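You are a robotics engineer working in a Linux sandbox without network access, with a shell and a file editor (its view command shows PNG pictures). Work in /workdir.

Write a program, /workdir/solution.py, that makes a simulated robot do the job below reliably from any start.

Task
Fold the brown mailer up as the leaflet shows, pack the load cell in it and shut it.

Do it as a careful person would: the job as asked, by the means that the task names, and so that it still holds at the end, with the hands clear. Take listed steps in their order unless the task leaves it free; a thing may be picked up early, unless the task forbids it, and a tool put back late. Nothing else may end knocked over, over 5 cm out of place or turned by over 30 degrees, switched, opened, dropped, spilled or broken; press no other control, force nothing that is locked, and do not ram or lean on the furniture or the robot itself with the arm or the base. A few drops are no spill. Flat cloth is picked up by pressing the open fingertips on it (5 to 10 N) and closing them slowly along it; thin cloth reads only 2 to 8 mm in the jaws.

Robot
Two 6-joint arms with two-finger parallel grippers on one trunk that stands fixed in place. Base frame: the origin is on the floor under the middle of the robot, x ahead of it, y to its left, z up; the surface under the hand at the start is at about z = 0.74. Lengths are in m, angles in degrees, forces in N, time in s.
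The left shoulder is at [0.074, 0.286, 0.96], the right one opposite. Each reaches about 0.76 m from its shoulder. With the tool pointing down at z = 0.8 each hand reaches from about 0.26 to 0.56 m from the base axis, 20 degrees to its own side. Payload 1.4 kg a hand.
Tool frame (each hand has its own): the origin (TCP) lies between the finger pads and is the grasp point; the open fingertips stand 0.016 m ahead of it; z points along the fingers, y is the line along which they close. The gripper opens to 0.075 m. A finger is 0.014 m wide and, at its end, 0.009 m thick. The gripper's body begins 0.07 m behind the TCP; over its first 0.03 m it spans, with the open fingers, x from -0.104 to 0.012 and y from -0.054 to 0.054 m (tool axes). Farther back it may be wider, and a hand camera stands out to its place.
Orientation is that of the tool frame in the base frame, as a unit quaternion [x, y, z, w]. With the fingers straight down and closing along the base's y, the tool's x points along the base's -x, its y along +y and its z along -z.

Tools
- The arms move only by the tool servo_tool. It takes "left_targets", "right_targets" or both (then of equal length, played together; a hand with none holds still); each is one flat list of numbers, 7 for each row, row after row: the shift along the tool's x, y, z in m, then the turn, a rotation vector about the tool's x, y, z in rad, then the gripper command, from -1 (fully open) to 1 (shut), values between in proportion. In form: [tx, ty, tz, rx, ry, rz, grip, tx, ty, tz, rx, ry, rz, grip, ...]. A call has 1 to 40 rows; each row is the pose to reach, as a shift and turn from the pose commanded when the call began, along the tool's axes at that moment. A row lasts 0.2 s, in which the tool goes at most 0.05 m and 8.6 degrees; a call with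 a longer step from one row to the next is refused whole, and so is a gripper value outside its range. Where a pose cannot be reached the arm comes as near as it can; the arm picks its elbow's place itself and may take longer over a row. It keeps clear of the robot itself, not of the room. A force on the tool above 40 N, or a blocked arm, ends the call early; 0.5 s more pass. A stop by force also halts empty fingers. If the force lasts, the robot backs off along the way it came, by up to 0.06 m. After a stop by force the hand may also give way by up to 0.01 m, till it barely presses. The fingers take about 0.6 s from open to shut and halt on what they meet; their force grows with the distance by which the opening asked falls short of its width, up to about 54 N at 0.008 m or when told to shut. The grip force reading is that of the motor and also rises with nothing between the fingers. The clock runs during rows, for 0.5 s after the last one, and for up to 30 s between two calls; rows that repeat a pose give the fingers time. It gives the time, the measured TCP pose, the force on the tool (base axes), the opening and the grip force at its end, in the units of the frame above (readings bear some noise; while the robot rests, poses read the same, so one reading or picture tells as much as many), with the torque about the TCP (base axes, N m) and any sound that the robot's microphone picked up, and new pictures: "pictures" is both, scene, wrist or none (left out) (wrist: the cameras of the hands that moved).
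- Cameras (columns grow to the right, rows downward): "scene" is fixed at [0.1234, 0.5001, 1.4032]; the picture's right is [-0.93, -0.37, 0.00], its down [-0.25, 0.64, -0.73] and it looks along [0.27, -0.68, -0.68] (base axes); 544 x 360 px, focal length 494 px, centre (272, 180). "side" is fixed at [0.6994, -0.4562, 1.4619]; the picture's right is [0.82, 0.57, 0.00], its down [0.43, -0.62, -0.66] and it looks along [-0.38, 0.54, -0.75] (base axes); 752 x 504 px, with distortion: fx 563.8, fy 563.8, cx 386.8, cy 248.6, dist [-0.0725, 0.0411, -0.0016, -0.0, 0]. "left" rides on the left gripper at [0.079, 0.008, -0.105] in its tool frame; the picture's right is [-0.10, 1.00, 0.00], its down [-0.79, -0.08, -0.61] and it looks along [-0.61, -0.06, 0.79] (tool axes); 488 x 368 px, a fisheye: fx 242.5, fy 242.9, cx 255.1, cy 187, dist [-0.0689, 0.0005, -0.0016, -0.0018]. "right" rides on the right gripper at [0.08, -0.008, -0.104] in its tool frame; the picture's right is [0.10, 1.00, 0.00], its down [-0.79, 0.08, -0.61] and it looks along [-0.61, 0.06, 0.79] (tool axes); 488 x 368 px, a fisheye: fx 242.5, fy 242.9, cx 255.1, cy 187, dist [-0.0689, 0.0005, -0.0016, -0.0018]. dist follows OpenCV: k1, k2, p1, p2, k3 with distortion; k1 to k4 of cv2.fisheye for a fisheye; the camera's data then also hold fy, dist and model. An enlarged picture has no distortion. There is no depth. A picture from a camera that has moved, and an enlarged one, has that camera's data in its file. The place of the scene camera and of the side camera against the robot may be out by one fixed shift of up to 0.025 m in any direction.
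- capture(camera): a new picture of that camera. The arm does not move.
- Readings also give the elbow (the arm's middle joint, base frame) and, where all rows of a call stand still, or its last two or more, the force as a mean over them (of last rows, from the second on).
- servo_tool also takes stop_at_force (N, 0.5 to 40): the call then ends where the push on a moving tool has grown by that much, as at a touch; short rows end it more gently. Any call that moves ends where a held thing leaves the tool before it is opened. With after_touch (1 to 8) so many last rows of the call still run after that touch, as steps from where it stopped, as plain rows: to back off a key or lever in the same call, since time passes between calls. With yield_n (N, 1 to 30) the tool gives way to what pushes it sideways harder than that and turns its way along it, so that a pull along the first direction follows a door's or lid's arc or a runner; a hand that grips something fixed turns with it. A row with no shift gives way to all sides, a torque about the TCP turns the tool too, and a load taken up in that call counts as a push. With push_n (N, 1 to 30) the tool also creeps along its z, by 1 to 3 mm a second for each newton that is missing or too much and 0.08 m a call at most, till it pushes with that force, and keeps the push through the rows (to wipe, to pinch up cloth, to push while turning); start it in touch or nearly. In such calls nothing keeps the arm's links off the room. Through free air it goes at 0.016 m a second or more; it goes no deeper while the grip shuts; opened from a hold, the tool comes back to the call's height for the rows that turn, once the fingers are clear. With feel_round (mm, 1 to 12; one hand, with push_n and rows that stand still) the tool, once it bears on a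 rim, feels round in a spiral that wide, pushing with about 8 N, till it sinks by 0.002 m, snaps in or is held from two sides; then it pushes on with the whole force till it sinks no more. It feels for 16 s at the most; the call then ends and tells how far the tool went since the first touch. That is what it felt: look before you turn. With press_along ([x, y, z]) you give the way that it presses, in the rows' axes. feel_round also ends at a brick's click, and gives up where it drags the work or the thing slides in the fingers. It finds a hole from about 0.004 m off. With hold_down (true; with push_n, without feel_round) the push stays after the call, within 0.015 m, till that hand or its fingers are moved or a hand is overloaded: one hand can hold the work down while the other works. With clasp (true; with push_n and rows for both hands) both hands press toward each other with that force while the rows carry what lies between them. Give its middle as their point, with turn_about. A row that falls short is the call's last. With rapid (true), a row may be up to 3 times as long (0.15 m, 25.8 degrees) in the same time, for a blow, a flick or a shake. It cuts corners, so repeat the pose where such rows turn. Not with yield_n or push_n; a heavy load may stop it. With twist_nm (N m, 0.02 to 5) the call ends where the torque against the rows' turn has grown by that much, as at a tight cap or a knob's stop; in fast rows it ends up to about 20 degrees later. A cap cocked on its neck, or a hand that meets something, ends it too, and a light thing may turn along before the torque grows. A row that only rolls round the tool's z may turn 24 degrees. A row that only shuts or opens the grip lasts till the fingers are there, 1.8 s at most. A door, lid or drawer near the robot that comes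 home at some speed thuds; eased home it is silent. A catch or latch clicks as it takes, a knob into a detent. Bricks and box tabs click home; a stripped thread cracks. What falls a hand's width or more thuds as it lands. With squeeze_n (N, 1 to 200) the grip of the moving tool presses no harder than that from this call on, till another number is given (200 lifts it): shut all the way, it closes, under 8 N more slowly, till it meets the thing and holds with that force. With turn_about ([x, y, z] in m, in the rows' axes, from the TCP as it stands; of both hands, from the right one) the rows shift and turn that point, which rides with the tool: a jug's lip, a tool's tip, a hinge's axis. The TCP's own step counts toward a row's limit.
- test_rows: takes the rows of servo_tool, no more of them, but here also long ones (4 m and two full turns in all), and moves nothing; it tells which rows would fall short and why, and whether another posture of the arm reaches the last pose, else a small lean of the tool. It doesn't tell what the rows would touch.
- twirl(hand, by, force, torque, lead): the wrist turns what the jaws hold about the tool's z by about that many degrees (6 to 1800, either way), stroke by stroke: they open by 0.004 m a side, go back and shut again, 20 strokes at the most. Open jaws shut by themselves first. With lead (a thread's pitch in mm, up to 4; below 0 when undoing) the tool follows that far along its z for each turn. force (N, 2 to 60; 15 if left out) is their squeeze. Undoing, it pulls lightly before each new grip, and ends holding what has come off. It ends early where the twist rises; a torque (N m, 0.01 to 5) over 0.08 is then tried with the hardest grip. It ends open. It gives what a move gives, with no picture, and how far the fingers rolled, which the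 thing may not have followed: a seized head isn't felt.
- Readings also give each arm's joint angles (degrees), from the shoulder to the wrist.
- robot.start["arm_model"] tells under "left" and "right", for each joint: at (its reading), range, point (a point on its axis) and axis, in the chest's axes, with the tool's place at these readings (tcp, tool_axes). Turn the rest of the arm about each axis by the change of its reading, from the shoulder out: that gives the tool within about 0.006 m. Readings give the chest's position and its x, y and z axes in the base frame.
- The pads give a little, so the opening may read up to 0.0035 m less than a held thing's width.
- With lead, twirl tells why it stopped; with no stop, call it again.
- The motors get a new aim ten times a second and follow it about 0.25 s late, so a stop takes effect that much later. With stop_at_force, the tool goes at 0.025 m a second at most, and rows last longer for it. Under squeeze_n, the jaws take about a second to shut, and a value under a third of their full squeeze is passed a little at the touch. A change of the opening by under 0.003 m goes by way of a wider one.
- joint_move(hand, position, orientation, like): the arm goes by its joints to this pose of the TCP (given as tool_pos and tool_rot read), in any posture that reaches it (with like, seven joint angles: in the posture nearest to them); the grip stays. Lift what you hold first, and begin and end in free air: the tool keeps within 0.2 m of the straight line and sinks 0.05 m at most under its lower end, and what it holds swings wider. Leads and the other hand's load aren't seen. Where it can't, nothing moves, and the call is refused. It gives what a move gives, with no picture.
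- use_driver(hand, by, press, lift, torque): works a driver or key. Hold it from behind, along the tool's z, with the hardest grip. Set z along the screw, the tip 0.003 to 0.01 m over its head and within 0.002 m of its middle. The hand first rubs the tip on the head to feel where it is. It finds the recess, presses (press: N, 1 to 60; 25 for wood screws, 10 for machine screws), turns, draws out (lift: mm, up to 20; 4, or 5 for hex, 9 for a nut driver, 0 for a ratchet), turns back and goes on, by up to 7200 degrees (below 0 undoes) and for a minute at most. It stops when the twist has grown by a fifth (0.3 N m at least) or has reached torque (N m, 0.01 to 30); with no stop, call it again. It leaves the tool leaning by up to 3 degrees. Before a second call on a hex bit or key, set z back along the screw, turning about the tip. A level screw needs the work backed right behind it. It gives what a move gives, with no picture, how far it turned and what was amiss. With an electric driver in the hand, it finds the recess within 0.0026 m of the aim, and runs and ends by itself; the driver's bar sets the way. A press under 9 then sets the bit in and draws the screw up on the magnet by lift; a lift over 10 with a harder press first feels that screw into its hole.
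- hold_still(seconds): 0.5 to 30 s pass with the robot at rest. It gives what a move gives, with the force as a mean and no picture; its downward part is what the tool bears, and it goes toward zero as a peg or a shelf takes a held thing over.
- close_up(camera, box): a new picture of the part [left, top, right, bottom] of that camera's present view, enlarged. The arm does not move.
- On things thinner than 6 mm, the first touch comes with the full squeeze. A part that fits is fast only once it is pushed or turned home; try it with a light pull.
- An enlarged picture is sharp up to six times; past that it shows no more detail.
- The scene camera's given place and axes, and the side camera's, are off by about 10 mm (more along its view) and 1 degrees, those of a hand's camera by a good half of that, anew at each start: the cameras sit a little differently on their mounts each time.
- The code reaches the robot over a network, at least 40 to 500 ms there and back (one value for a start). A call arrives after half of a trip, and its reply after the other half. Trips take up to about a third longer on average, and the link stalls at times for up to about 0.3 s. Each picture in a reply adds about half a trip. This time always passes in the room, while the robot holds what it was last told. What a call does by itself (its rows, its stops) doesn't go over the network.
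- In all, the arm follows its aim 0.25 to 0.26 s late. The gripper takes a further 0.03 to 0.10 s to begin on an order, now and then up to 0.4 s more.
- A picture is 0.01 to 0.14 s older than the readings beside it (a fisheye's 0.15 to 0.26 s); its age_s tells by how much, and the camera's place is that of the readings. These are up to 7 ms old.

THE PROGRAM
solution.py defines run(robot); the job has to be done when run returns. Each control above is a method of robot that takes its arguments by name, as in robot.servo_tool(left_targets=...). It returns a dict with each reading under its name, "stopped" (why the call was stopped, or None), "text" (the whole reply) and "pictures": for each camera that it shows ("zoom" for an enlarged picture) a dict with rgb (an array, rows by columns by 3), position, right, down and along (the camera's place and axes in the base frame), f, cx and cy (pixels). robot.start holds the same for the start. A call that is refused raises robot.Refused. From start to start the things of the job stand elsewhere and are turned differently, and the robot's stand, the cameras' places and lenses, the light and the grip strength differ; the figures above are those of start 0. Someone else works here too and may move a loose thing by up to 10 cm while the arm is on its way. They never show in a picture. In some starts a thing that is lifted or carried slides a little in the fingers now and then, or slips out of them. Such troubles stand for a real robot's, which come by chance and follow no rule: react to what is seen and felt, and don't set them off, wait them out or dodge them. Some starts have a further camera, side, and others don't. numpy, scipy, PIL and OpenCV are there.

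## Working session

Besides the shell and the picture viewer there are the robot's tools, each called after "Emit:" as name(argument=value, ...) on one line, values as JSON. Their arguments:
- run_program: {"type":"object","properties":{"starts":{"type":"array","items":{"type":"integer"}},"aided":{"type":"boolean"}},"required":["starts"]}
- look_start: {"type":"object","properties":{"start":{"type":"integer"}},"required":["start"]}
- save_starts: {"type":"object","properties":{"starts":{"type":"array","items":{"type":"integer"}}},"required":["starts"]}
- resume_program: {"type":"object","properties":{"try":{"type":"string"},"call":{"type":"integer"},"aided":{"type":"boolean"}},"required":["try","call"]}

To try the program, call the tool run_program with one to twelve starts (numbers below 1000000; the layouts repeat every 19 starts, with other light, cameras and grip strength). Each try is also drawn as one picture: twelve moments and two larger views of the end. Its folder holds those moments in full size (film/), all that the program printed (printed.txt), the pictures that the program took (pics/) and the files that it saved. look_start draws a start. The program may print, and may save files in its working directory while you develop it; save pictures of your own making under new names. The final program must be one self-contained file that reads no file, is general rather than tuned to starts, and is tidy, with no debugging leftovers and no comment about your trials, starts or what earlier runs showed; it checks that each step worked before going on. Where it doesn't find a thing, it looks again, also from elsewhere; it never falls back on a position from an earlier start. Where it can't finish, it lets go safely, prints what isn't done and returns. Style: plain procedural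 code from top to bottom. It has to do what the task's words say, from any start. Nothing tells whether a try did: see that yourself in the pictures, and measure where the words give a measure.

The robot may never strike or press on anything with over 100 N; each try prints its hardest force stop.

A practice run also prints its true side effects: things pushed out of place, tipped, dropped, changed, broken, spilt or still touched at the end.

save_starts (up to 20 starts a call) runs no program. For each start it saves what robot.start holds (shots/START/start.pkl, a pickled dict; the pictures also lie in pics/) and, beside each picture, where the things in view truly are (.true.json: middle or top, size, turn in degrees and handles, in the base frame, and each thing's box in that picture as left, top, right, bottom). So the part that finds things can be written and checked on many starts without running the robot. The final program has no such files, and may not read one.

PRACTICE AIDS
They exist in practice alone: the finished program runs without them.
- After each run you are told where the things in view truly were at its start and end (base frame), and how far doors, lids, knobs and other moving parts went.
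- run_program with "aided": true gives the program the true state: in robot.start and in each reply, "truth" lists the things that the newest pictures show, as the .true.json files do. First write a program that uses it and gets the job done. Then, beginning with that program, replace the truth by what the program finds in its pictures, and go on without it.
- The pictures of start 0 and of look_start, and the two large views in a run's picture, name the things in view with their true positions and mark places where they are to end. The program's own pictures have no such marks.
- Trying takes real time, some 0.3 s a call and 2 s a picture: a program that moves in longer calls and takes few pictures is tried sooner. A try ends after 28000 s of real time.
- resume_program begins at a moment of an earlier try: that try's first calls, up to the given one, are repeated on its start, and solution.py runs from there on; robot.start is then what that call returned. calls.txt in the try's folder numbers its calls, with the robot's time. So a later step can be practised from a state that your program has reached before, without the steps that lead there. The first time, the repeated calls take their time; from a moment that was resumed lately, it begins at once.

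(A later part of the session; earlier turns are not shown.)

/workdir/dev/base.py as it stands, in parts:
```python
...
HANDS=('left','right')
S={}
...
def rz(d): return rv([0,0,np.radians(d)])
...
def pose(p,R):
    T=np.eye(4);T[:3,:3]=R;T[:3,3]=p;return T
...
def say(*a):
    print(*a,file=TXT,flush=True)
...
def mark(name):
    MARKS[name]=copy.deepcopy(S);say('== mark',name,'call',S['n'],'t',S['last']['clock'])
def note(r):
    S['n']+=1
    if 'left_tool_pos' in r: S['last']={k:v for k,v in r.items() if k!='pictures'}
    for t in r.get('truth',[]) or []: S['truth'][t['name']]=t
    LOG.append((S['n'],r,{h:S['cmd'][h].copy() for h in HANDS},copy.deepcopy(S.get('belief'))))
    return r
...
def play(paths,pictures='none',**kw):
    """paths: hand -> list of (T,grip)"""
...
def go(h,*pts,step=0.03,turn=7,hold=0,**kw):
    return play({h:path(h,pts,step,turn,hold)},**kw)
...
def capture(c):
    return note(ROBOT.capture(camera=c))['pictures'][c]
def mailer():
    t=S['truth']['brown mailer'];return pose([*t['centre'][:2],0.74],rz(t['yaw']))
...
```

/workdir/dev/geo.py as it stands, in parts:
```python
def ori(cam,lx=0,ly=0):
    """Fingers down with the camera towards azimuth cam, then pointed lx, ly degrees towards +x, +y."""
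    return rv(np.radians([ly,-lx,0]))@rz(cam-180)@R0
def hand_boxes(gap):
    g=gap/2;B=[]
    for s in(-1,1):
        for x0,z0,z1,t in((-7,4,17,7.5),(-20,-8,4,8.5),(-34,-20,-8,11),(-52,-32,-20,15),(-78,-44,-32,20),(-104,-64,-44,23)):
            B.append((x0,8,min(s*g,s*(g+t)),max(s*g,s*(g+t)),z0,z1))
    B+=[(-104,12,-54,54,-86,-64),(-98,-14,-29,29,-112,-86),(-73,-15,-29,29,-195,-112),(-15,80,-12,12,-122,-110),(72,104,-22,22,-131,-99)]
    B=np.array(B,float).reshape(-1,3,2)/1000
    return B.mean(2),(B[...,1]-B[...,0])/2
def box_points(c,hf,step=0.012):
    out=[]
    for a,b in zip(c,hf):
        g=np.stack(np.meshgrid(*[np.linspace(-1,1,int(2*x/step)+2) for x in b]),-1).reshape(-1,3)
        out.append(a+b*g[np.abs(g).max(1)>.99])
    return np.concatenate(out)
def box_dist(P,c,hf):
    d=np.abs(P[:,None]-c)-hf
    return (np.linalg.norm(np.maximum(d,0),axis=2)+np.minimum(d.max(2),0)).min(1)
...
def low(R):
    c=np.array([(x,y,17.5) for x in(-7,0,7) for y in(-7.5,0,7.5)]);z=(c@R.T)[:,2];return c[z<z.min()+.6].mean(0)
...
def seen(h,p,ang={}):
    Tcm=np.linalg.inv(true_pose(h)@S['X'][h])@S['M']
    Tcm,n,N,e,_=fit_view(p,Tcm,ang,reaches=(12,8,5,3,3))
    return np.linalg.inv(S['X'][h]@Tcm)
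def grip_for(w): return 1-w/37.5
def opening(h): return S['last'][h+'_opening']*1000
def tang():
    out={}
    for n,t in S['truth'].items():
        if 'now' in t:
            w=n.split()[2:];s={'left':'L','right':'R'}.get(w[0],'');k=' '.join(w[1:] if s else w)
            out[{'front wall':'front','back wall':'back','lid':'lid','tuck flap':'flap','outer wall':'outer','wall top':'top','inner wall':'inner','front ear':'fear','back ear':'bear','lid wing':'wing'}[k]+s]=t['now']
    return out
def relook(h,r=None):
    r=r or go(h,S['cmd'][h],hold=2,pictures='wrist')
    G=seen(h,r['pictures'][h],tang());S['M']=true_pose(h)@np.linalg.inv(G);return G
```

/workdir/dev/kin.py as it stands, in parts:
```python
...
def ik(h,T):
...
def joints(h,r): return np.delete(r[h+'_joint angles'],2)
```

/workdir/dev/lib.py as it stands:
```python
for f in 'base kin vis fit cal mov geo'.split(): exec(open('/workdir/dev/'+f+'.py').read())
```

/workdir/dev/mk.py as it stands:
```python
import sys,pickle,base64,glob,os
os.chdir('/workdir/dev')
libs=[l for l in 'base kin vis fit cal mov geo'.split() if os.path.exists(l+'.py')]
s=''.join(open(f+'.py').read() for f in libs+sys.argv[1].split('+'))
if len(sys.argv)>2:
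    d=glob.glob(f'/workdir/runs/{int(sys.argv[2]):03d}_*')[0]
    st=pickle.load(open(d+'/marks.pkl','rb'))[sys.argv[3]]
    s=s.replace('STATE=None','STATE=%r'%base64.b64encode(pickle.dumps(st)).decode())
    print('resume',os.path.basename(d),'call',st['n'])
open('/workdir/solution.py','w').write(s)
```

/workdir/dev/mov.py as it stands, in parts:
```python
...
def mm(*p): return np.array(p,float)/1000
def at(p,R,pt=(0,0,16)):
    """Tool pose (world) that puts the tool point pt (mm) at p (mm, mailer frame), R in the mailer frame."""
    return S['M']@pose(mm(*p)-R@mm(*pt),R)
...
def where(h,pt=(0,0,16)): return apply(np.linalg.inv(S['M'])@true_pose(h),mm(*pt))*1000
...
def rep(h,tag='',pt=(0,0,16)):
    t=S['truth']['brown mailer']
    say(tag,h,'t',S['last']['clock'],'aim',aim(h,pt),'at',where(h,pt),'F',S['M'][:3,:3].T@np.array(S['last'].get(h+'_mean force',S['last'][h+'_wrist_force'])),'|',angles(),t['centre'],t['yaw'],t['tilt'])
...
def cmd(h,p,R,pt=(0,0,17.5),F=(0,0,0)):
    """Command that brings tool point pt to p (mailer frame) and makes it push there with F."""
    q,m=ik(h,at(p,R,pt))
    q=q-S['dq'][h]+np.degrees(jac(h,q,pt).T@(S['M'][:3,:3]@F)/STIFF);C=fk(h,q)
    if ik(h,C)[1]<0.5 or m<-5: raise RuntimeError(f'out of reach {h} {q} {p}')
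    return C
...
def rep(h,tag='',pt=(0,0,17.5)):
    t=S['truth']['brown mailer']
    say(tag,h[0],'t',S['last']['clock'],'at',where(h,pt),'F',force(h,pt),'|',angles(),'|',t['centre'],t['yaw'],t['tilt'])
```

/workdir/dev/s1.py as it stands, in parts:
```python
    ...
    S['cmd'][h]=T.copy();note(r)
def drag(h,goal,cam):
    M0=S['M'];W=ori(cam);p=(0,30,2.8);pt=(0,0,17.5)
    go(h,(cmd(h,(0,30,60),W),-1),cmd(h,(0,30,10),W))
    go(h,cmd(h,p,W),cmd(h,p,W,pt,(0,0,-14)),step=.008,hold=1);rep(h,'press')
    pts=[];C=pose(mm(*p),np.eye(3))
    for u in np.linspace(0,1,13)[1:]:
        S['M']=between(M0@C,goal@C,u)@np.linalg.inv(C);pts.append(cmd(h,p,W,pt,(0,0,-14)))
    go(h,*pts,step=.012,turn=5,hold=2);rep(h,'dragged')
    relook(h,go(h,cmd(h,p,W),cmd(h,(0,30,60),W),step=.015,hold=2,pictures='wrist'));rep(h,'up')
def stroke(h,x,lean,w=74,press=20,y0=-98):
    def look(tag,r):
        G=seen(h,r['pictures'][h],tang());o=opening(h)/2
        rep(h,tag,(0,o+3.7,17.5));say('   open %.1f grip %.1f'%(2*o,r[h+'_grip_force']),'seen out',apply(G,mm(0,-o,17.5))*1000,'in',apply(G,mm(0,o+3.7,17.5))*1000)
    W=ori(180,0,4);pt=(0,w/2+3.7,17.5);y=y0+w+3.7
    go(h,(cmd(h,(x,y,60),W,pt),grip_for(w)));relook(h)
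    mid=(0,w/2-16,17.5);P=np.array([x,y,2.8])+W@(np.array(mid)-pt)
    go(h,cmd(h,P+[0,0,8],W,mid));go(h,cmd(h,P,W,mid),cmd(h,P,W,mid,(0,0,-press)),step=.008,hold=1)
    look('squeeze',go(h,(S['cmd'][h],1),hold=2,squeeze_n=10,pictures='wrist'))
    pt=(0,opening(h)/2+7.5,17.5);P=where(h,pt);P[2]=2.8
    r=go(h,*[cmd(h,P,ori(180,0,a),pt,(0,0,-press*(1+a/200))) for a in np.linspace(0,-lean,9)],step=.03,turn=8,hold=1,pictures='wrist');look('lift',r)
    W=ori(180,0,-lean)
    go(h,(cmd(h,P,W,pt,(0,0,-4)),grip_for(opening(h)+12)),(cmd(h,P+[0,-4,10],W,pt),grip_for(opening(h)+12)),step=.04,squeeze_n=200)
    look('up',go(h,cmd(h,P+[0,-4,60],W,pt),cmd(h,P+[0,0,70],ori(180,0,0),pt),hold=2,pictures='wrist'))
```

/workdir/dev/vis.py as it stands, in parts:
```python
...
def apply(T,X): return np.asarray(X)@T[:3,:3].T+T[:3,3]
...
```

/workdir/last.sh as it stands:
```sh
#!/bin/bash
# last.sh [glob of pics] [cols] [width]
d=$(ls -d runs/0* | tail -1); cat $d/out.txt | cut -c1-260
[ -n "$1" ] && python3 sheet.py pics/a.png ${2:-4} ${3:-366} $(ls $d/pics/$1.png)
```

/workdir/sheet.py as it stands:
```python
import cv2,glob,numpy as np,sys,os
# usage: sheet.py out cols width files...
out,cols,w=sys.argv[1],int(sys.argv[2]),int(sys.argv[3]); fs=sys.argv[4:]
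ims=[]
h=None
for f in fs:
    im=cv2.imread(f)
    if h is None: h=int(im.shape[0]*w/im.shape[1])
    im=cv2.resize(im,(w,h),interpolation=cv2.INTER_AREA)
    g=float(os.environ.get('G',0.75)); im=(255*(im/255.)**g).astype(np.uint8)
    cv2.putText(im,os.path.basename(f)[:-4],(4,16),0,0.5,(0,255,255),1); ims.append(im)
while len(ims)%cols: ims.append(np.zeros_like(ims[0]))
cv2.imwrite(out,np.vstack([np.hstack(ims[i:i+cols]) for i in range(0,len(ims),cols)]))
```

```bash
cd /workdir/dev; python3 - <<'E'
s=open('s1.py').read()
a=s.index('def drag');b=s.index('def stroke')
s=s[:a]+'''def retruth():
    S['M']=pose(mailer()[:3,3]+S.setdefault('bias',S['M'][:3,3]-mailer()[:3,3]),mailer()[:3,:3])
def slide(h,goal,N=5):
    W=ori(180,10);pt=low(W);p=np.array([0,30,2.8])
    go(h,(cmd(h,(0,30,60),W,pt),1),cmd(h,(0,30,10),W,pt))
    go(h,cmd(h,p,W,pt),cmd(h,p,W,pt,(0,0,-N)),step=.008,hold=1);rep(h,'press',pt)
    to=apply(np.linalg.inv(S['M']),[*goal,.7428])*1000;d=(to-p)/np.linalg.norm(to-p);F=d*.4*N+[0,0,-N]
    go(h,cmd(h,p,W,pt,F),cmd(h,to,W,pt,F),step=.015,hold=1);say(to);rep(h,'slid',pt)
    p=where(h,pt);p[2]=2.8
    go(h,cmd(h,p,W,pt),cmd(h,p+[0,0,60],W,pt),step=.02,hold=2,pictures='wrist');retruth();rep(h,'up',pt)
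def spin(h,by,N=12):
    a=np.degrees(np.arctan2(S['M'][1,0],S['M'][0,0]));c=150-a-by/2;p=np.array([0,30,2.8]);pt=(0,0,17.5)
    go(h,(cmd(h,(0,30,60),ori(c)),-1));relook(h);go(h,cmd(h,(0,30,10),ori(c)))
    go(h,cmd(h,p,ori(c)),cmd(h,p,ori(c),pt,(0,0,-N)),step=.008,hold=1);rep(h,'press')
    go(h,*[cmd(h,p,ori(c+u),pt,(0,0,-N)) for u in np.linspace(0,by,13)],turn=6,hold=2,pictures='wrist');rep(h,('spun',by,N))
    p=where(h,pt);p[2]=2.8
    go(h,cmd(h,p,ori(c+by)),cmd(h,p+[0,0,60],ori(c+by)),step=.02,hold=2,pictures='wrist');retruth();rep(h,'up')
'''+s[b:]
open('s1.py','w').write(s)
E
cat > e9.py <<'E'
def main():
    h='left';retruth()
    slide(h,(.39,.13))
    spin(h,60);mark('dragged')
    spin(h,-60,7)
    spin(h,120,18)
    spin(h,-120,12)
E
python3 mk.py s1+e9 8 cal
```

```text
resume 008_start10 call 16
```

Emit:
resume_program(try="008_start10", call=16, aided=true)

```text
start 10: the program ran to its end; ended at 109 s after 28 calls; force stops 0; side effects: none; picture: runs/020_start10/film.png
truly, at the start (base frame, m): brown mailer middle [0.4, 0.043, 0.741], turned -73.0 degrees; load cell middle [0.547, -0.141, 0.758], turned 27.0 degrees; brown mailer inside top [0.404, 0.044, 0.743], turned -73.0 degrees; brown mailer left front ear middle [0.31, 0.108, 0.741], turned to -0.0 degrees (shut 90.0, open 0.0); red cable nut middle [0.435, -0.377, 0.897], turned -90.0 degrees; brown mailer left outer wall middle [0.371, 0.137, 0.741], turned to -0.0 degrees (shut 90.0, open 0.0); cable bushing middle [0.435, -0.377, 0.881], turned -90.0 degrees; brown mailer left wall top middle [0.363, 0.163, 0.741], turned to -0.0 degrees (shut 90.0, open 0.0); brown mailer front wall middle [0.335, 0.023, 0.741], turned to 0.0 degrees (shut 90.0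, open 0.0); blue head plate middle [0.435, -0.377, 0.869], turned -90.0 degrees; brown mailer left inner wall middle [0.355, 0.189, 0.741], turned to -0.0 degrees (shut 90.0, open 0.0); rubber middle [0.435, -0.377, 0.855], turned -90.0 degrees; neck disc middle [0.435, -0.377, 0.842], turned -90.0 degrees; brown mailer left back ear middle [0.438, 0.148, 0.741], turned to 0.0 degrees (shut 90.0, open 0.0); rubber middle [0.435, -0.377, 0.83], turned -90.0 degrees; brown mailer back wall middle [0.466, 0.064, 0.741], turned to -0.0 degrees (shut 90.0, open 0.0)
truly, at the end (base frame, m): brown mailer middle [0.378, 0.101, 0.742], turned -87.0 degrees; load cell middle [0.547, -0.141, 0.758], turned 27.0 degrees; brown mailer inside top [0.382, 0.101, 0.743], turned -87.0 degrees; brown mailer back wall middle [0.447, 0.104, 0.741], turned to -0.0 degrees (shut 90.0, open 0.0); brown mailer left back ear middle [0.441, 0.193, 0.742], turned to 0.6 degrees (shut 90.0, open 0.0); brown mailer front wall middle [0.31, 0.098, 0.742], turned to 0.3 degrees (shut 90.0, open 0.0); brown mailer left outer wall middle [0.374, 0.199, 0.742], turned to 0.3 degrees (shut 90.0, open 0.0); brown mailer right back ear middle [0.449, 0.016, 0.742], turned to 0.4 degrees (shut 90.0, open 0.0); brown mailer right outer wall middle [0.383, 0.003, 0.742], turned to 0.0 degrees (shut 90.0, open 0.0); brown mailer lid middle [0.514, 0.107, 0.742], turned to 0.1 degrees (shut 90.0, open 0.0); brown mailer left wall top middle [0.373, 0.227, 0.742], turned to -0.0 degrees (shut 90.0, open 0.0); brown mailer left front ear middle [0.307, 0.187, 0.742], turned to 0.3 degrees (shut 90.0, open 0.0); brown mailer left lid wing middle [0.51, 0.186, 0.742], turned to 0.3 degrees (shut 90.0, open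 0.0); brown mailer right front ear middle [0.315, 0.01, 0.742], turned to 0.1 degrees (shut 90.0, open 0.0); brown mailer right wall top middle [0.384, -0.025, 0.742], turned to -0.0 degrees (shut 90.0, open 0.0); brown mailer right lid wing middle [0.517, 0.028, 0.742], turned to 0.2 degrees (shut 90.0, open 0.0)
truly, parts that move: brown mailer left front ear turns from 90 (shut) to 0 (open) degrees: -0 at the start, -0 to 0.3 on the way, 0.3 at the end; brown mailer left outer wall turns from 90 (shut) to 0 (open) degrees: -0 at the start, -0 to 1 on the way, 0.3 at the end; brown mailer left wall top turns from 90 (shut) to 0 (open) degrees: -0 at the start, -0 to -0 on the way, -0 at the end; brown mailer front wall turns from 90 (shut) to 0 (open) degrees: 0 at the start, 0 to 0.3 on the way, 0.3 at the end; brown mailer left inner wall turns from 90 (shut) to 0 (open) degrees: -0 at the start, -0 to -0 on the way, -0 at the end; brown mailer left back ear turns from 90 (shut) to 0 (open) degrees: 0 at the start, 0 to 0.6 on the way, 0.6 at the end; brown mailer back wall turns from 90 (shut) to 0 (open) degrees: -0 at the start, -0 to 0.2 on the way, -0 at the end; brown mailer right back ear turns from 90 (shut) to 0 (open) degrees: 0 at the start, 0 to 0.4 on the way, 0.4 at the end
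```

```bash
cd /workdir; ./last.sh | sed 's/ l t [0-9.]* at//'
```

```text
press [-3.7 30.7  3.1] F [ 0.2 -0.4 -5.1] |  | [0.4, 0.043, 0.741] -73.0 0
[-94.6  16.    2.8]
slid [-94.   15.4   1.4] F [-2.1 -0.6 -4.3] |  | [0.373, 0.096, 0.741] -74.0 0
up [-36.5  23.8  59.7] F [-0.1  0.1  1.5] |  | [0.372, 0.096, 0.742] -74.0 0
press [ 0.7 28.8  2.5] F [ -0.5  -0.3 -11.8] |  | [0.372, 0.096, 0.741] -74.0 0
('spun', 60, 12) [-11.7   9.1   3.3] F [  0.2   1.3 -12.6] |  | [0.375, 0.092, 0.741] -68.0 0
up [-16.7   7.3  58.8] F [-0.2  0.5  1.3] |  | [0.375, 0.092, 0.741] -68.0 0
== mark dragged call 26 t 69.0
press [-0.6 28.6  3.5] F [-0.1 -0.2 -7.2] |  | [0.375, 0.092, 0.741] -68.0 0
('spun', -60, 7) [ 2.1 29.9  3.4] F [-0.5 -0.1 -7.2] |  | [0.375, 0.096, 0.741] -75.0 0
up [-0.9 30.1 57.5] F [0.2 0.1 1.7] |  | [0.375, 0.096, 0.742] -75.0 0
press [-1.2 29.   2.3] F [ -0.5  -0.7 -17.7] |  | [0.375, 0.096, 0.741] -75.0 0
('spun', 120, 18) [-33.1 -22.4   8.2] F [  0.7   2.  -20.7] | lbe=1 low=1 | [0.376, 0.093, 0.741] -70.0 0
up [-39.9 -21.3  59.2] F [-0.4  0.6  1.4] | lbe=1 low=1 | [0.376, 0.093, 0.742] -70.0 0
press [ 0.3 29.7  2.6] F [ -0.3  -0.5 -11.7] | lbe=1 low=1 | [0.376, 0.093, 0.741] -70.0 0
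('spun', -120, 12) [-1.4 30.6  3. ] F [ -0.3  -0.4 -12. ] | lbe=1 | [0.378, 0.101, 0.741] -87.0 0
up [-5.7 27.3 56.9] F [ 0.4 -0.1  1.9] | lbe=1 | [0.378, 0.101, 0.742] -87.0 0
== mark end call 44 t 109.1
```

```bash
cd /workdir/dev; python3 - <<'E'
exec(open('/workdir/dev/lib.py').read())
for n,r,c,_ in pickle.load(open(f'../runs/020_start10/log.pkl','rb')):
    if n in (18,19,24,25,30,31,36,37,42,43): print(n,r['clock'],joints('left',r)-ik('left',c['left'])[0],r['left_wrist_force'],r['left_ft_torque'])
E
cd ..; python3 - <<'E'
import json,glob,numpy as np,itertools
exec(open('/workdir/dev/lib.py').read())
for s in range(19):
    T={}
    for f in glob.glob(f'/workdir/shots/{s}/pics/*.true.json'):
        d=json.load(open(f))
        for t in (d if isinstance(d,list) else d.get('things',d.get('truth'))): T[t['name']]=t
    t=T['brown mailer'];S['M']=pose([*t['centre'][:2],.74],rz(t['yaw']));out=[]
    for h,cam in itertools.product(HANDS,(0,180)):
        best=(-1,0)
        for x in(-45,-22,22,45):
            m=-1
            for a in range(0,55,5):
                G=at((x,-28,3),ori(cam,0,-a),(0,(1 if cam else -1)*38,17.5))
                c,hf=hand_boxes(70);P=apply(G,box_points(c,hf,.03))
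                if ik(h,G)[1]<4 or box_dist(P,np.array([[0,0,.86]]),np.array([[.207,.41,.025]])).min()<.008:break
                m=a
            best=max(best,(m,x))
        if best[0]>=0: out.append((h[0],cam,*best))
    print(s,t['centre'][:2],t['yaw'],out)
E
```

```text
18 52.5 [-0.2 -1.8 -0.2  0.1  0.6 -0. ] [5.8, -2.8, 3.8] [0.04, 0.06, 0.09]
19 55.1 [ 0.5 -1.1 -1.4 -2.2 -0.7  0.3] [2.0, -2.9, 3.2] [-0.1, -0.09, 0.02]
24 63.0 [-0.1 -3.3 -1.4  2.6  0.9  0.2] [-0.5, 0.6, 12.0] [-0.12, 0.22, 0.02]
25 66.7 [ 0.2 -2.8 -1.3  7.  -3.2 -2.3] [-0.5, 0.7, 11.1] [-0.29, -0.02, -0.22]
30 74.0 [ 0.1 -2.1 -0.7  1.7 -0.8 -0.1] [-0.6, 0.3, 7.3] [-0.15, -0.04, 0.04]
31 77.7 [-0.2 -2.  -1.1  1.4  0.3  0.9] [1.9, -1.3, 5.7] [-0.03, 0.17, 0.16]
36 86.4 [-0.3 -4.8 -2.3  2.8  3.2 -0.3] [3.4, -0.8, 17.2] [-0.01, 0.47, -0.03]
37 92.4 [ 0.3 -4.6 -0.8 13.3 -5.7 -3.8] [-2.9, 1.8, 20.5] [-0.61, -0.46, -0.18]
42 100.7 [ 0.2 -3.5 -1.2  1.4 -2.2  0.2] [-0.4, -0.8, 10.5] [-0.17, -0.19, 0.03]
43 106.8 [-0.5 -3.2 -1.9  1.8  2.1  1.6] [2.6, 0.1, 12.2] [-0.02, -0.03, 0.24]
0 [0.294, -0.034] -102.0 []
1 [0.427, 0.062] 29.0 [('l', 0, 50, -22), ('l', 180, 50, 22), ('r', 180, 25, -45)]
2 [0.384, -0.075] -61.0 [('l', 180, 35, -45), ('r', 0, 30, 45), ('r', 180, 30, 45)]
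3 [0.433, 0.135] -142.0 [('l', 0, 30, 45), ('l', 180, 35, 45)]
4 [0.444, 0.128] 168.0 [('l', 0, 50, 45)]
5 [0.508, 0.215] -124.0 [('l', 0, 25, 45), ('l', 180, 25, 45)]
6 [0.283, 0.232] -118.0 []
7 [0.331, 0.088] -96.0 [('l', 0, 45, -45), ('r', 0, 0, -45)]
8 [0.351, 0.118] -61.0 [('l', 180, 50, 22), ('r', 0, 15, 45), ('r', 180, 20, 45)]
9 [0.247, 0.026] -53.0 []
10 [0.4, 0.043] -73.0 [('l', 180, 35, -22), ('r', 0, 20, 45), ('r', 180, 25, 45)]
11 [0.316, 0.095] 161.0 [('l', 0, 50, -45)]
12 [0.39, 0.06] -1.0 [('l', 180, 50, 45), ('r', 180, 20, -22)]
13 [0.402, 0.144] 158.0 [('l', 0, 50, 45)]
14 [0.245, 0.207] -67.0 []
15 [0.331, 0.099] -65.0 [('l', 180, 50, 22)]
16 [0.356, 0.103] -56.0 [('l', 180, 50, 22), ('r', 0, 15, 45), ('r', 180, 20, 45)]
17 [0.491, 0.187] 132.0 [('l', 0, 50, 45)]
18 [0.419, 0.126] -120.0 [('l', 0, 30, 45), ('l', 180, 30, 45)]
```

```bash
cd /workdir/dev; cat > e9.py <<'E'
def main():
    h='left'
    stroke(h,22,44);mark('s1')
    stroke(h,22,44,y0=-94);mark('s2')
E
python3 mk.py s1+e9 20 dragged
```

```text
resume 020_start10 call 26
```

Emit:
resume_program(try="020_start10", call=26, aided=true)

```text
start 10: the program ran to its end; ended at 87 s after 7 calls; force stops 0; side effects: none; picture: runs/021_start10/film.png
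truly, at the start (base frame, m): brown mailer middle [0.4, 0.043, 0.741], turned -73.0 degrees; load cell middle [0.547, -0.141, 0.758], turned 27.0 degrees; brown mailer inside top [0.404, 0.044, 0.743], turned -73.0 degrees; brown mailer left front ear middle [0.31, 0.108, 0.741], turned to -0.0 degrees (shut 90.0, open 0.0); red cable nut middle [0.435, -0.377, 0.897], turned -90.0 degrees; brown mailer left outer wall middle [0.371, 0.137, 0.741], turned to -0.0 degrees (shut 90.0, open 0.0); cable bushing middle [0.435, -0.377, 0.881], turned -90.0 degrees; brown mailer left wall top middle [0.363, 0.163, 0.741], turned to -0.0 degrees (shut 90.0, open 0.0); brown mailer front wall middle [0.335, 0.023, 0.741], turned to 0.0 degrees (shut 90.0, open 0.0); blue head plate middle [0.435, -0.377, 0.869], turned -90.0 degrees; brown mailer left inner wall middle [0.355, 0.189, 0.741], turned to -0.0 degrees (shut 90.0, open 0.0); rubber middle [0.435, -0.377, 0.855], turned -90.0 degrees; neck disc middle [0.435, -0.377, 0.842], turned -90.0 degrees; brown mailer left back ear middle [0.438, 0.148, 0.741], turned to 0.0 degrees (shut 90.0, open 0.0); rubber middle [0.435, -0.377, 0.83], turned -90.0 degrees; brown mailer back wall middle [0.466, 0.064, 0.741], turned to -0.0 degrees (shut 90.0, open 0.0)
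truly, at the end (base frame, m): brown mailer middle [0.362, 0.094, 0.742], turned -65.0 degrees; load cell middle [0.547, -0.141, 0.758], turned 27.0 degrees; brown mailer inside top [0.366, 0.096, 0.743], turned -65.0 degrees; brown mailer front wall middle [0.301, 0.064, 0.742], turned to 0.3 degrees (shut 90.0, open 0.0); brown mailer right front ear middle [0.34, -0.015, 0.742], turned to 0.3 degrees (shut 90.0, open 0.0); brown mailer right outer wall middle [0.404, 0.005, 0.742], turned to 0.1 degrees (shut 90.0, open 0.0); brown mailer left front ear middle [0.264, 0.145, 0.742], turned to 0.2 degrees (shut 90.0, open 0.0); brown mailer back wall middle [0.424, 0.123, 0.742], turned to 0.0 degrees (shut 90.0, open 0.0); brown mailer right wall top middle [0.416, -0.02, 0.742], turned to 0.0 degrees (shut 90.0, open 0.0); brown mailer left outer wall middle [0.32, 0.182, 0.742], turned to 0.3 degrees (shut 90.0, open 0.0); brown mailer right back ear middle [0.461, 0.043, 0.742], turned to 0.1 degrees (shut 90.0, open 0.0); brown mailer right inner wall middle [0.428, -0.044, 0.742], turned to 0.0 degrees (shut 90.0, open 0.0); brown mailer left wall top middle [0.308, 0.207, 0.742], turned to -0.0 degrees (shut 90.0, open 0.0); brown mailer left back ear middle [0.384, 0.202, 0.742], turned to 0.3 degrees (shut 90.0, open 0.0); brown mailer left inner wall middle [0.296, 0.232, 0.742], turned to -0.0 degrees (shut 90.0, open 0.0); brown mailer lid middle [0.484, 0.152, 0.742], turned to -0.0 degrees (shut 90.0, open 0.0)
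truly, parts that move: brown mailer left front ear turns from 90 (shut) to 0 (open) degrees: -0 at the start, -0 to 0.2 on the way, 0.2 at the end; brown mailer left outer wall turns from 90 (shut) to 0 (open) degrees: -0 at the start, -0 to 0.3 on the way, 0.3 at the end; brown mailer left wall top turns from 90 (shut) to 0 (open) degrees: -0 at the start, -0 to -0 on the way, -0 at the end; brown mailer front wall turns from 90 (shut) to 0 (open) degrees: 0 at the start, 0 to 0.3 on the way, 0.3 at the end; brown mailer left inner wall turns from 90 (shut) to 0 (open) degrees: -0 at the start, -0 to -0 on the way, -0 at the end; brown mailer left back ear turns from 90 (shut) to 0 (open) degrees: 0 at the start, 0 to 0.3 on the way, 0.3 at the end; brown mailer back wall turns from 90 (shut) to 0 (open) degrees: -0 at the start, -0 to 0.1 on the way, 0 at the end; brown mailer right back ear turns from 90 (shut) to 0 (open) degrees: 0 at the start, 0 to 0.1 on the way, 0.1 at the end
^^^^^^^^^^^^
  File "solution.py", line 316, in cmd
    if ik(h,C)[1]<0.5 or m<-5: raise RuntimeError(f'out of reach {h} {q} {p}')
                               ^^^^^^^^^^^^^^^^^^^^^^^^^^^^^^^^^^^^^^^^^^^^^^^
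RuntimeError: out of reach left [ 29.7  63.6  52.6  94.7  54.4 -41.3] [ 22.4 -36.   62.8]
```

```bash
cd /workdir; ./last.sh '*left' 4 366 | sed 's/ l t [0-9.]* at//'
```

```text
squeeze [ 22.3 -35.8   1.9] F [ -1.2   1.6 -20.4] |  | [0.365, 0.095, 0.741] -64.0 0
   open 59.0 grip 7.3 seen out [ 22.9 -91.9   0.9] in [ 23.  -29.2   2.9]
lift [ 26.2 -37.6   6.3] F [ -0.4  -1.8 -13. ] |  | [0.363, 0.094, 0.741] -64.0 0
   open 26.1 grip 0.0 seen out [ 22.4 -53.   25.8] in [ 23.3 -30.6   6.2]
Traceback (most recent call last):
  File "solution.py", line 33, in run
    try: main()
         ~~~~^^
  File "solution.py", line 432, in main
    stroke(h,22,44);mark('s1')
    ~~~~~~^^^^^^^^^
  File "solution.py", line 429, in stroke
    look('up',go(h,cmd(h,P+[0,-4,60],W,pt),cmd(h,P+[0,0,70],ori(180,0,0),pt),hold=2,pictures='wrist'))
                   ~~~^^^^^^^^^^^^^^^^^^^^
  File "solution.py", line 316, in cmd
    if ik(h,C)[1]<0.5 or m<-5: raise RuntimeError(f'out of reach {h} {q} {p}')
                               ^^^^^^^^^^^^^^^^^^^^^^^^^^^^^^^^^^^^^^^^^^^^^^^
RuntimeError: out of reach left [ 29.7  63.6  52.6  94.7  54.4 -41.3] [ 22.4 -36.   62.8]

== mark end call 33 t 86.8
```

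```bash
cd /workdir/dev; python3 - <<'E'
s=open('s1.py').read()
b=s.index('def stroke')
s=s[:b]+'''def stroke(h,x,lean,w=74,press=22,y0=-98,sq=10):
    def look(tag,r):
        G=seen(h,r['pictures'][h],tang());o=opening(h)/2
        rep(h,tag,(0,o+3.7,17.5));say('   open %.1f grip %.1f'%(2*o,r[h+'_grip_force']),'seen out',apply(G,mm(0,-o,17.5))*1000,'in',apply(G,mm(0,o+3.7,17.5))*1000)
    W=ori(180,0,2.5);pt=(0,w/2+3.7,17.5);y=y0+w+3.7
    go(h,(cmd(h,(x,y,60),W,pt),grip_for(w)));relook(h)
    mid=(0,w/2-16,17.5);P=np.array([x,y,2.8])+W@(np.array(mid)-pt)
    go(h,cmd(h,P+[0,0,8],W,mid));go(h,cmd(h,P,W,mid),cmd(h,P,W,mid,(0,0,-press)),step=.008,hold=1)
    r=go(h,(S['cmd'][h],1),squeeze_n=sq)
    for i in range(6):
        say(r['clock'],opening(h),r[h+'_grip_force']);r=note(ROBOT.hold_still(seconds=.5))
    look('squeeze',go(h,S['cmd'][h],pictures='wrist'))
    pt=(0,opening(h)/2+7.5,17.5);P=where(h,pt);P[2]=2.8
    r=go(h,*[cmd(h,P,ori(180,0,a),pt,(0,1,-press*(1+a/200))) for a in [1,0,-2,*np.linspace(-6,-lean,7)]],step=.03,turn=8,hold=1,pictures='wrist');look('lift',r)
    W=ori(180,0,-lean);g=grip_for(min(75,opening(h)+12))
    go(h,(cmd(h,P,W,pt,(0,0,-4)),g),(cmd(h,P+[0,-4,10],W,pt),g),step=.04,squeeze_n=200)
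    look('up',go(h,cmd(h,P+[0,-4,40],ori(180,0,-lean/2),pt),cmd(h,P+[0,0,70],ori(180,0,0),pt),hold=2,pictures='wrist'))
'''
open('s1.py','w').write(s)
E
sed -i 's/,44/,40/' e9.py; python3 mk.py s1+e9 20 dragged
```

```text
resume 020_start10 call 26
```

Emit:
resume_program(try="020_start10", call=26, aided=true)

```text
start 10: the program ran to its end; ended at 126 s after 30 calls; force stops 0; side effects: none; picture: runs/022_start10/film.png
truly, at the start (base frame, m): brown mailer middle [0.4, 0.043, 0.741], turned -73.0 degrees; load cell middle [0.547, -0.141, 0.758], turned 27.0 degrees; brown mailer inside top [0.404, 0.044, 0.743], turned -73.0 degrees; brown mailer left front ear middle [0.31, 0.108, 0.741], turned to -0.0 degrees (shut 90.0, open 0.0); red cable nut middle [0.435, -0.377, 0.897], turned -90.0 degrees; brown mailer left outer wall middle [0.371, 0.137, 0.741], turned to -0.0 degrees (shut 90.0, open 0.0); cable bushing middle [0.435, -0.377, 0.881], turned -90.0 degrees; brown mailer left wall top middle [0.363, 0.163, 0.741], turned to -0.0 degrees (shut 90.0, open 0.0); brown mailer front wall middle [0.335, 0.023, 0.741], turned to 0.0 degrees (shut 90.0, open 0.0); blue head plate middle [0.435, -0.377, 0.869], turned -90.0 degrees; brown mailer left inner wall middle [0.355, 0.189, 0.741], turned to -0.0 degrees (shut 90.0, open 0.0); rubber middle [0.435, -0.377, 0.855], turned -90.0 degrees; neck disc middle [0.435, -0.377, 0.842], turned -90.0 degrees; brown mailer left back ear middle [0.438, 0.148, 0.741], turned to 0.0 degrees (shut 90.0, open 0.0); rubber middle [0.435, -0.377, 0.83], turned -90.0 degrees; brown mailer back wall middle [0.466, 0.064, 0.741], turned to -0.0 degrees (shut 90.0, open 0.0)
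truly, at the end (base frame, m): brown mailer middle [0.357, 0.089, 0.742], turned -65.0 degrees; load cell middle [0.547, -0.141, 0.758], turned 27.0 degrees; brown mailer inside top [0.361, 0.091, 0.743], turned -65.0 degrees; brown mailer front wall middle [0.296, 0.061, 0.742], turned to 0.2 degrees (shut 90.0, open 0.0); brown mailer right front ear middle [0.334, -0.019, 0.742], turned to 0.2 degrees (shut 90.0, open 0.0); brown mailer right outer wall middle [0.399, 0.001, 0.742], turned to 0.0 degrees (shut 90.0, open 0.0); brown mailer left front ear middle [0.259, 0.141, 0.742], turned to 0.0 degrees (shut 90.0, open 0.0); brown mailer right wall top middle [0.411, -0.025, 0.742], turned to 0.0 degrees (shut 90.0, open 0.0); brown mailer back wall middle [0.42, 0.118, 0.742], turned to -0.0 degrees (shut 90.0, open 0.0); brown mailer left outer wall middle [0.316, 0.178, 0.742], turned to 0.7 degrees (shut 90.0, open 0.0); brown mailer right back ear middle [0.455, 0.037, 0.742], turned to 0.1 degrees (shut 90.0, open 0.0); brown mailer right inner wall middle [0.422, -0.049, 0.742], turned to 0.0 degrees (shut 90.0, open 0.0); brown mailer left wall top middle [0.304, 0.203, 0.742], turned to -0.0 degrees (shut 90.0, open 0.0); brown mailer left back ear middle [0.381, 0.198, 0.742], turned to 0.5 degrees (shut 90.0, open 0.0); red cable nut middle [0.435, -0.377, 0.897], turned -90.0 degrees; cable bushing middle [0.435, -0.377, 0.881], turned -90.0 degrees
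truly, parts that move: brown mailer left front ear turns from 90 (shut) to 0 (open) degrees: -0 at the start, -0 to -0 on the way, 0 at the end; brown mailer left outer wall turns from 90 (shut) to 0 (open) degrees: -0 at the start, -0 to 0.8 on the way, 0.7 at the end; brown mailer left wall top turns from 90 (shut) to 0 (open) degrees: -0 at the start, -0 to -0 on the way, -0 at the end; brown mailer front wall turns from 90 (shut) to 0 (open) degrees: 0 at the start, 0 to 0.3 on the way, 0.2 at the end; brown mailer left inner wall turns from 90 (shut) to 0 (open) degrees: -0 at the start, -0 to -0 on the way, -0 at the end; brown mailer left back ear turns from 90 (shut) to 0 (open) degrees: 0 at the start, 0 to 0.5 on the way, 0.5 at the end; brown mailer back wall turns from 90 (shut) to 0 (open) degrees: -0 at the start, -0 to 0.1 on the way, -0 at the end; brown mailer right outer wall turns from 90 (shut) to 0 (open) degrees: 0 at the start, 0 to 0.1 on the way, 0 at the end
```

```bash
cd /workdir; ./last.sh '*left' 4 366 | sed 's/ l t [0-9.]* at//'
```

```text
82.1 63.70000000000001 9.1
83.2 63.5 9.1
84.3 63.5 8.9
85.4 63.5 8.6
86.5 63.5 9.0
87.6 63.5 9.0
squeeze [ 22.1 -28.6   1.7] F [ -1.2   1.  -21.4] |  | [0.367, 0.096, 0.741] -64.0 0
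   open 63.5 grip 8.2 seen out [ 22.9 -92.    0.7] in [ 22.6 -24.8   2.7]
lift [ 26.  -31.3   5.8] F [ -0.1  -1.9 -13.9] |  | [0.365, 0.094, 0.741] -64.0 0
   open 14.2 grip 0.2 seen out [ 22.4 -42.4  17.2] in [ 22.9 -28.    6.6]
up [ 21.3 -47.2  71.2] F [ 0.1 -0.1  0.7] |  | [0.364, 0.094, 0.742] -65.0 0
   open 25.4 grip 0.1 seen out [ 21.3 -69.5  70.8] in [ 21.  -40.4  70.7]
== mark s1 call 41 t 97.4
109.2 71.7 6.2
110.3 71.7 6.1
111.5 71.7 6.1
112.6 71.7 6.0
113.7 71.8 10.6
114.8 71.4 9.7
squeeze [ 22.1 -19.5   1.4] F [ -1.1   1.1 -21.1] |  | [0.363, 0.093, 0.741] -65.0 0
   open 71.3 grip 8.7 seen out [ 23.2 -92.2   0.4] in [ 22.7 -17.2   2.5]
lift [ 26.6 -24.8   5.9] F [ -0.2  -2.2 -12.8] | low=1 | [0.36, 0.09, 0.741] -65.0 0
   open 8.9 grip 0.3 seen out [ 22.8 -30.9  13. ] in [ 23.3 -20.6   5.7]
up [ 21.9 -44.5  70.7] F [0.  0.1 0.9] | low=1 | [0.357, 0.089, 0.742] -65.0 0
   open 21.2 grip 0.0 seen out [ 21.5 -61.3  71. ] in [ 21.4 -36.4  70.7]
== mark s2 call 56 t 125.8
== mark end call 56 t 125.8
```

```bash
cd /workdir/dev; python3 - <<'E'
s=open('s1.py').read()
b=s.index('def stroke')
s=s[:b]+'''def stroke(h,x,lean,w=62,press=22,y0=-98,sq=20,ws=(50,47,44,41,39)):
    def look(tag,r):
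        G=seen(h,r['pictures'][h],tang());o=opening(h)/2
        rep(h,tag,(0,o+3.7,17.5));say('   open %.1f grip %.1f'%(2*o,r[h+'_grip_force']),'seen out',apply(G,mm(0,-o,17.5))*1000,'in',apply(G,mm(0,o+3.7,17.5))*1000)
    W=ori(180,0,3.2);pt=(0,w/2+3.7,17.5);y=y0+w+3.7
    go(h,(cmd(h,(x,y,60),W,pt),grip_for(w)));relook(h)
    mid=(0,w/2-12,17.5);P=np.array([x,y,2.8])+W@(np.array(mid)-pt)
    go(h,cmd(h,P+[0,0,8],W,mid));go(h,cmd(h,P,W,mid),cmd(h,P,W,mid,(0,0,-press)),step=.008,hold=1)
    look('squeeze',go(h,(S['cmd'][h],grip_for(ws[0])),hold=1,squeeze_n=sq,pictures='wrist'))
    tip=where(h,(0,-opening(h)/2,17.5));rows=[]
    for a,o in zip([0,-4,-9,-15,*np.linspace(-22,-lean,4)],list(ws[1:])+[ws[-1]]*9):
        pt=(0,max(o,42)/2+7.5,17.5);P=np.array([tip[0],tip[1]+max(o,42)+7.5,2.8])
        rows.append((cmd(h,P,ori(180,0,a),pt,(0,1,-press*(1+a/200))),grip_for(o)))
    look('lift',play({h:rows+rows[-1:]},pictures='wrist'))
    W=ori(180,0,-lean);g=grip_for(min(75,opening(h)+12))
    go(h,(cmd(h,P,W,pt,(0,0,-4)),g),(cmd(h,P+[0,-4,10],W,pt),g),step=.04,squeeze_n=200)
    look('up',go(h,cmd(h,P+[0,-4,40],ori(180,0,-lean/2),pt),cmd(h,P+[0,0,70],ori(180,0,0),pt),hold=2,pictures='wrist'))
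'''
open('s1.py','w').write(s)
E
cat > e9.py <<'E'
def main():
    h='left'
    for ws in ((50,47,44,41,39),(46,46,42,39,39),(44,44,44,40,40)):
        stroke(h,22,40,ws=ws)
        if tang()['front']>3: break
    mark('s1')
E
python3 mk.py s1+e9 20 dragged
```

```text
resume 020_start10 call 26
```

Emit:
resume_program(try="020_start10", call=26, aided=true)

```text
start 10: the program ran to its end; ended at 86 s after 8 calls; force stops 0; side effects: none; picture: runs/023_start10/film.png
truly, at the start (base frame, m): brown mailer middle [0.4, 0.043, 0.741], turned -73.0 degrees; load cell middle [0.547, -0.141, 0.758], turned 27.0 degrees; brown mailer inside top [0.404, 0.044, 0.743], turned -73.0 degrees; brown mailer left front ear middle [0.31, 0.108, 0.741], turned to -0.0 degrees (shut 90.0, open 0.0); red cable nut middle [0.435, -0.377, 0.897], turned -90.0 degrees; brown mailer left outer wall middle [0.371, 0.137, 0.741], turned to -0.0 degrees (shut 90.0, open 0.0); cable bushing middle [0.435, -0.377, 0.881], turned -90.0 degrees; brown mailer left wall top middle [0.363, 0.163, 0.741], turned to -0.0 degrees (shut 90.0, open 0.0); brown mailer front wall middle [0.335, 0.023, 0.741], turned to 0.0 degrees (shut 90.0, open 0.0); blue head plate middle [0.435, -0.377, 0.869], turned -90.0 degrees; brown mailer left inner wall middle [0.355, 0.189, 0.741], turned to -0.0 degrees (shut 90.0, open 0.0); rubber middle [0.435, -0.377, 0.855], turned -90.0 degrees; neck disc middle [0.435, -0.377, 0.842], turned -90.0 degrees; brown mailer left back ear middle [0.438, 0.148, 0.741], turned to 0.0 degrees (shut 90.0, open 0.0); rubber middle [0.435, -0.377, 0.83], turned -90.0 degrees; brown mailer back wall middle [0.466, 0.064, 0.741], turned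 to -0.0 degrees (shut 90.0, open 0.0)
truly, at the end (base frame, m): brown mailer middle [0.366, 0.096, 0.741], turned -64.0 degrees; load cell middle [0.547, -0.141, 0.758], turned 27.0 degrees; brown mailer inside top [0.37, 0.098, 0.743], turned -64.0 degrees; brown mailer front wall middle [0.306, 0.067, 0.749], turned to 17.1 degrees (shut 90.0, open 0.0); brown mailer right front ear middle [0.345, -0.012, 0.748], turned to 0.2 degrees (shut 90.0, open 0.0); brown mailer right outer wall middle [0.409, 0.008, 0.742], turned to 0.1 degrees (shut 90.0, open 0.0); brown mailer left front ear middle [0.268, 0.147, 0.748], turned to 0.0 degrees (shut 90.0, open 0.0); brown mailer right wall top middle [0.421, -0.017, 0.742], turned to 0.0 degrees (shut 90.0, open 0.0); brown mailer left outer wall middle [0.324, 0.185, 0.742], turned to 0.0 degrees (shut 90.0, open 0.0); brown mailer back wall middle [0.428, 0.126, 0.741], turned to -0.0 degrees (shut 90.0, open 0.0); brown mailer right inner wall middle [0.433, -0.041, 0.742], turned to 0.0 degrees (shut 90.0, open 0.0); brown mailer right back ear middle [0.465, 0.046, 0.742], turned to 0.1 degrees (shut 90.0, open 0.0); brown mailer left wall top middle [0.311, 0.21, 0.742], turned to -0.0 degrees (shut 90.0, open 0.0); red cable nut middle [0.435, -0.377, 0.897], turned -90.0 degrees; cable bushing middle [0.435, -0.377, 0.881], turned -90.0 degrees; blue head plate middle [0.435, -0.377, 0.869], turned -90.0 degrees
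truly, parts that move: brown mailer left front ear turns from 90 (shut) to 0 (open) degrees: -0 at the start, -0 to -0 on the way, 0 at the end; brown mailer left outer wall turns from 90 (shut) to 0 (open) degrees: -0 at the start, -0 to 0.1 on the way, 0 at the end; brown mailer left wall top turns from 90 (shut) to 0 (open) degrees: -0 at the start, -0 to -0 on the way, -0 at the end; brown mailer front wall turns from 90 (shut) to 0 (open) degrees: 0 at the start, 0 to 41.7 on the way, 17.1 at the end; brown mailer left inner wall turns from 90 (shut) to 0 (open) degrees: -0 at the start, -0 to -0 on the way, -0 at the end; brown mailer left back ear turns from 90 (shut) to 0 (open) degrees: 0 at the start, 0 to 0.2 on the way, 0.2 at the end; brown mailer back wall turns from 90 (shut) to 0 (open) degrees: -0 at the start, -0 to -0 on the way, -0 at the end; brown mailer right outer wall turns from 90 (shut) to 0 (open) degrees: 0 at the start, 0 to 0.1 on the way, 0.1 at the end
```

```bash
cd /workdir; ./last.sh '*left' 4 366 | sed 's/ l t [0-9.]* at//'
```

```text
squeeze [ 22.3 -41.6   2. ] F [ -1.1   0.7 -21.8] |  | [0.367, 0.096, 0.741] -64.0 0
   open 50.6 grip 0.9 seen out [ 22.9 -92.    1.3] in [ 22.8 -37.7   3.4]
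lift [ 25.  -46.7   6.3] F [ -0.7  -0.4 -17.8] | fw=42 | [0.367, 0.096, 0.741] -64.0 0
   open 40.2 grip 6.8 seen out [ 23.8 -80.2  31.7] in [ 23.9 -45.6   4.7]
up [ 21.7 -45.2  70.9] F [0.1 0.  0.8] | fw=17 | [0.366, 0.096, 0.741] -64.0 0
   open 52.3 grip 0.0 seen out [ 23.  -97.8  71.2] in [ 22.9 -41.8  70.9]
== mark s1 call 34 t 85.5
== mark end call 34 t 85.5
```

```bash
cd /workdir/dev; cat >> s1.py <<'E'
def stroke2(h,x,th0,lean=40,last=10,press=16):
    t=np.radians(th0);edge=np.array([-44-48.4*np.cos(t)-1.4*np.sin(t),1.4+48.4*np.sin(t)-1.4*np.cos(t)])
    w=74;W=ori(180,0,1);pt=(0,w/2+7.5,17.5);y=edge[0]-6+w+7.5
    go(h,(cmd(h,(x,y,70),W,pt),grip_for(w)));relook(h)
    go(h,cmd(h,(x,y,10),W,pt));go(h,cmd(h,(x,y,2.8),W,pt),cmd(h,(x,y,2.8),W,pt,(0,0,-press)),step=.008)
    rows=[];c=edge[1]-2.8
    for a in np.linspace(0,lean,8):
        u=np.array([-np.cos(np.radians(a)),np.sin(np.radians(a))]);b=np.array([y+44,1.4])+c*np.array([u[1],-u[0]])
        o=-b@u+np.sqrt((b@u)**2-b@b+48.4**2)-7.5-2;pt=(0,o/2+7.5,17.5)
        rows.append((cmd(h,(x,y,2.8),ori(180,0,-a),pt,(0,0,-press)),grip_for(o)))
    play({h:rows+rows[-1:]},pictures='wrist',squeeze_n=20);rep(h,'rolled',pt);say(o,opening(h))
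    rows=[]
    for u in np.linspace(0,1,7)[1:]:
        oo=o*(1-u);pt=(0,oo/2+7.5,17.5)
        rows.append((cmd(h,(x,y+(-34-y)*u,2.8),ori(180,0,-lean+(lean-last)*u),pt,(0,0,-8)),grip_for(oo)))
    play({h:rows+rows[-1:]},pictures='wrist');rep(h,'pinched',pt);say(opening(h))
def wall_pose(h,x,th,r,F=(0,0,0),sg=-1):
    t=np.radians(th);return cmd(h,(x,sg*(44+r*np.cos(t)),1.4+r*np.sin(t)),ori(180,0,sg*(th-90)),F=F)
E
cat > e10.py <<'E'
def main():
    h='left';x=22
    stroke2(h,x,17)
    def off(th):
        go(h,(wall_pose(h,x,th,7,(0,0,-2)),1),(wall_pose(h,x,th-22,10),grip_for(8)),(wall_pose(h,x,th-22,14),grip_for(50)),step=.02,hold=2,pictures='wrist');rep(h,'   off')
    off(100)
    for th,wait in ((100,0),(100,8),(110,0),(115,0),(115,0),(120,0),(125,0)):
        now=tang()['front'];relook(h)
        go(h,wall_pose(h,x,now,9));go(h,(S['cmd'][h],1),squeeze_n=30)
        go(h,*[wall_pose(h,x,a,9,(0,0,-6)) for a in np.linspace(now,th,5)],hold=2+5*wait,pictures='wrist');rep(h,(th,wait))
        off(th)
    note(ROBOT.hold_still(seconds=20));capture(h);rep(h);mark('front')
E
python3 mk.py s1+e10 23 s1
```

```text
resume 023_start10 call 34
```

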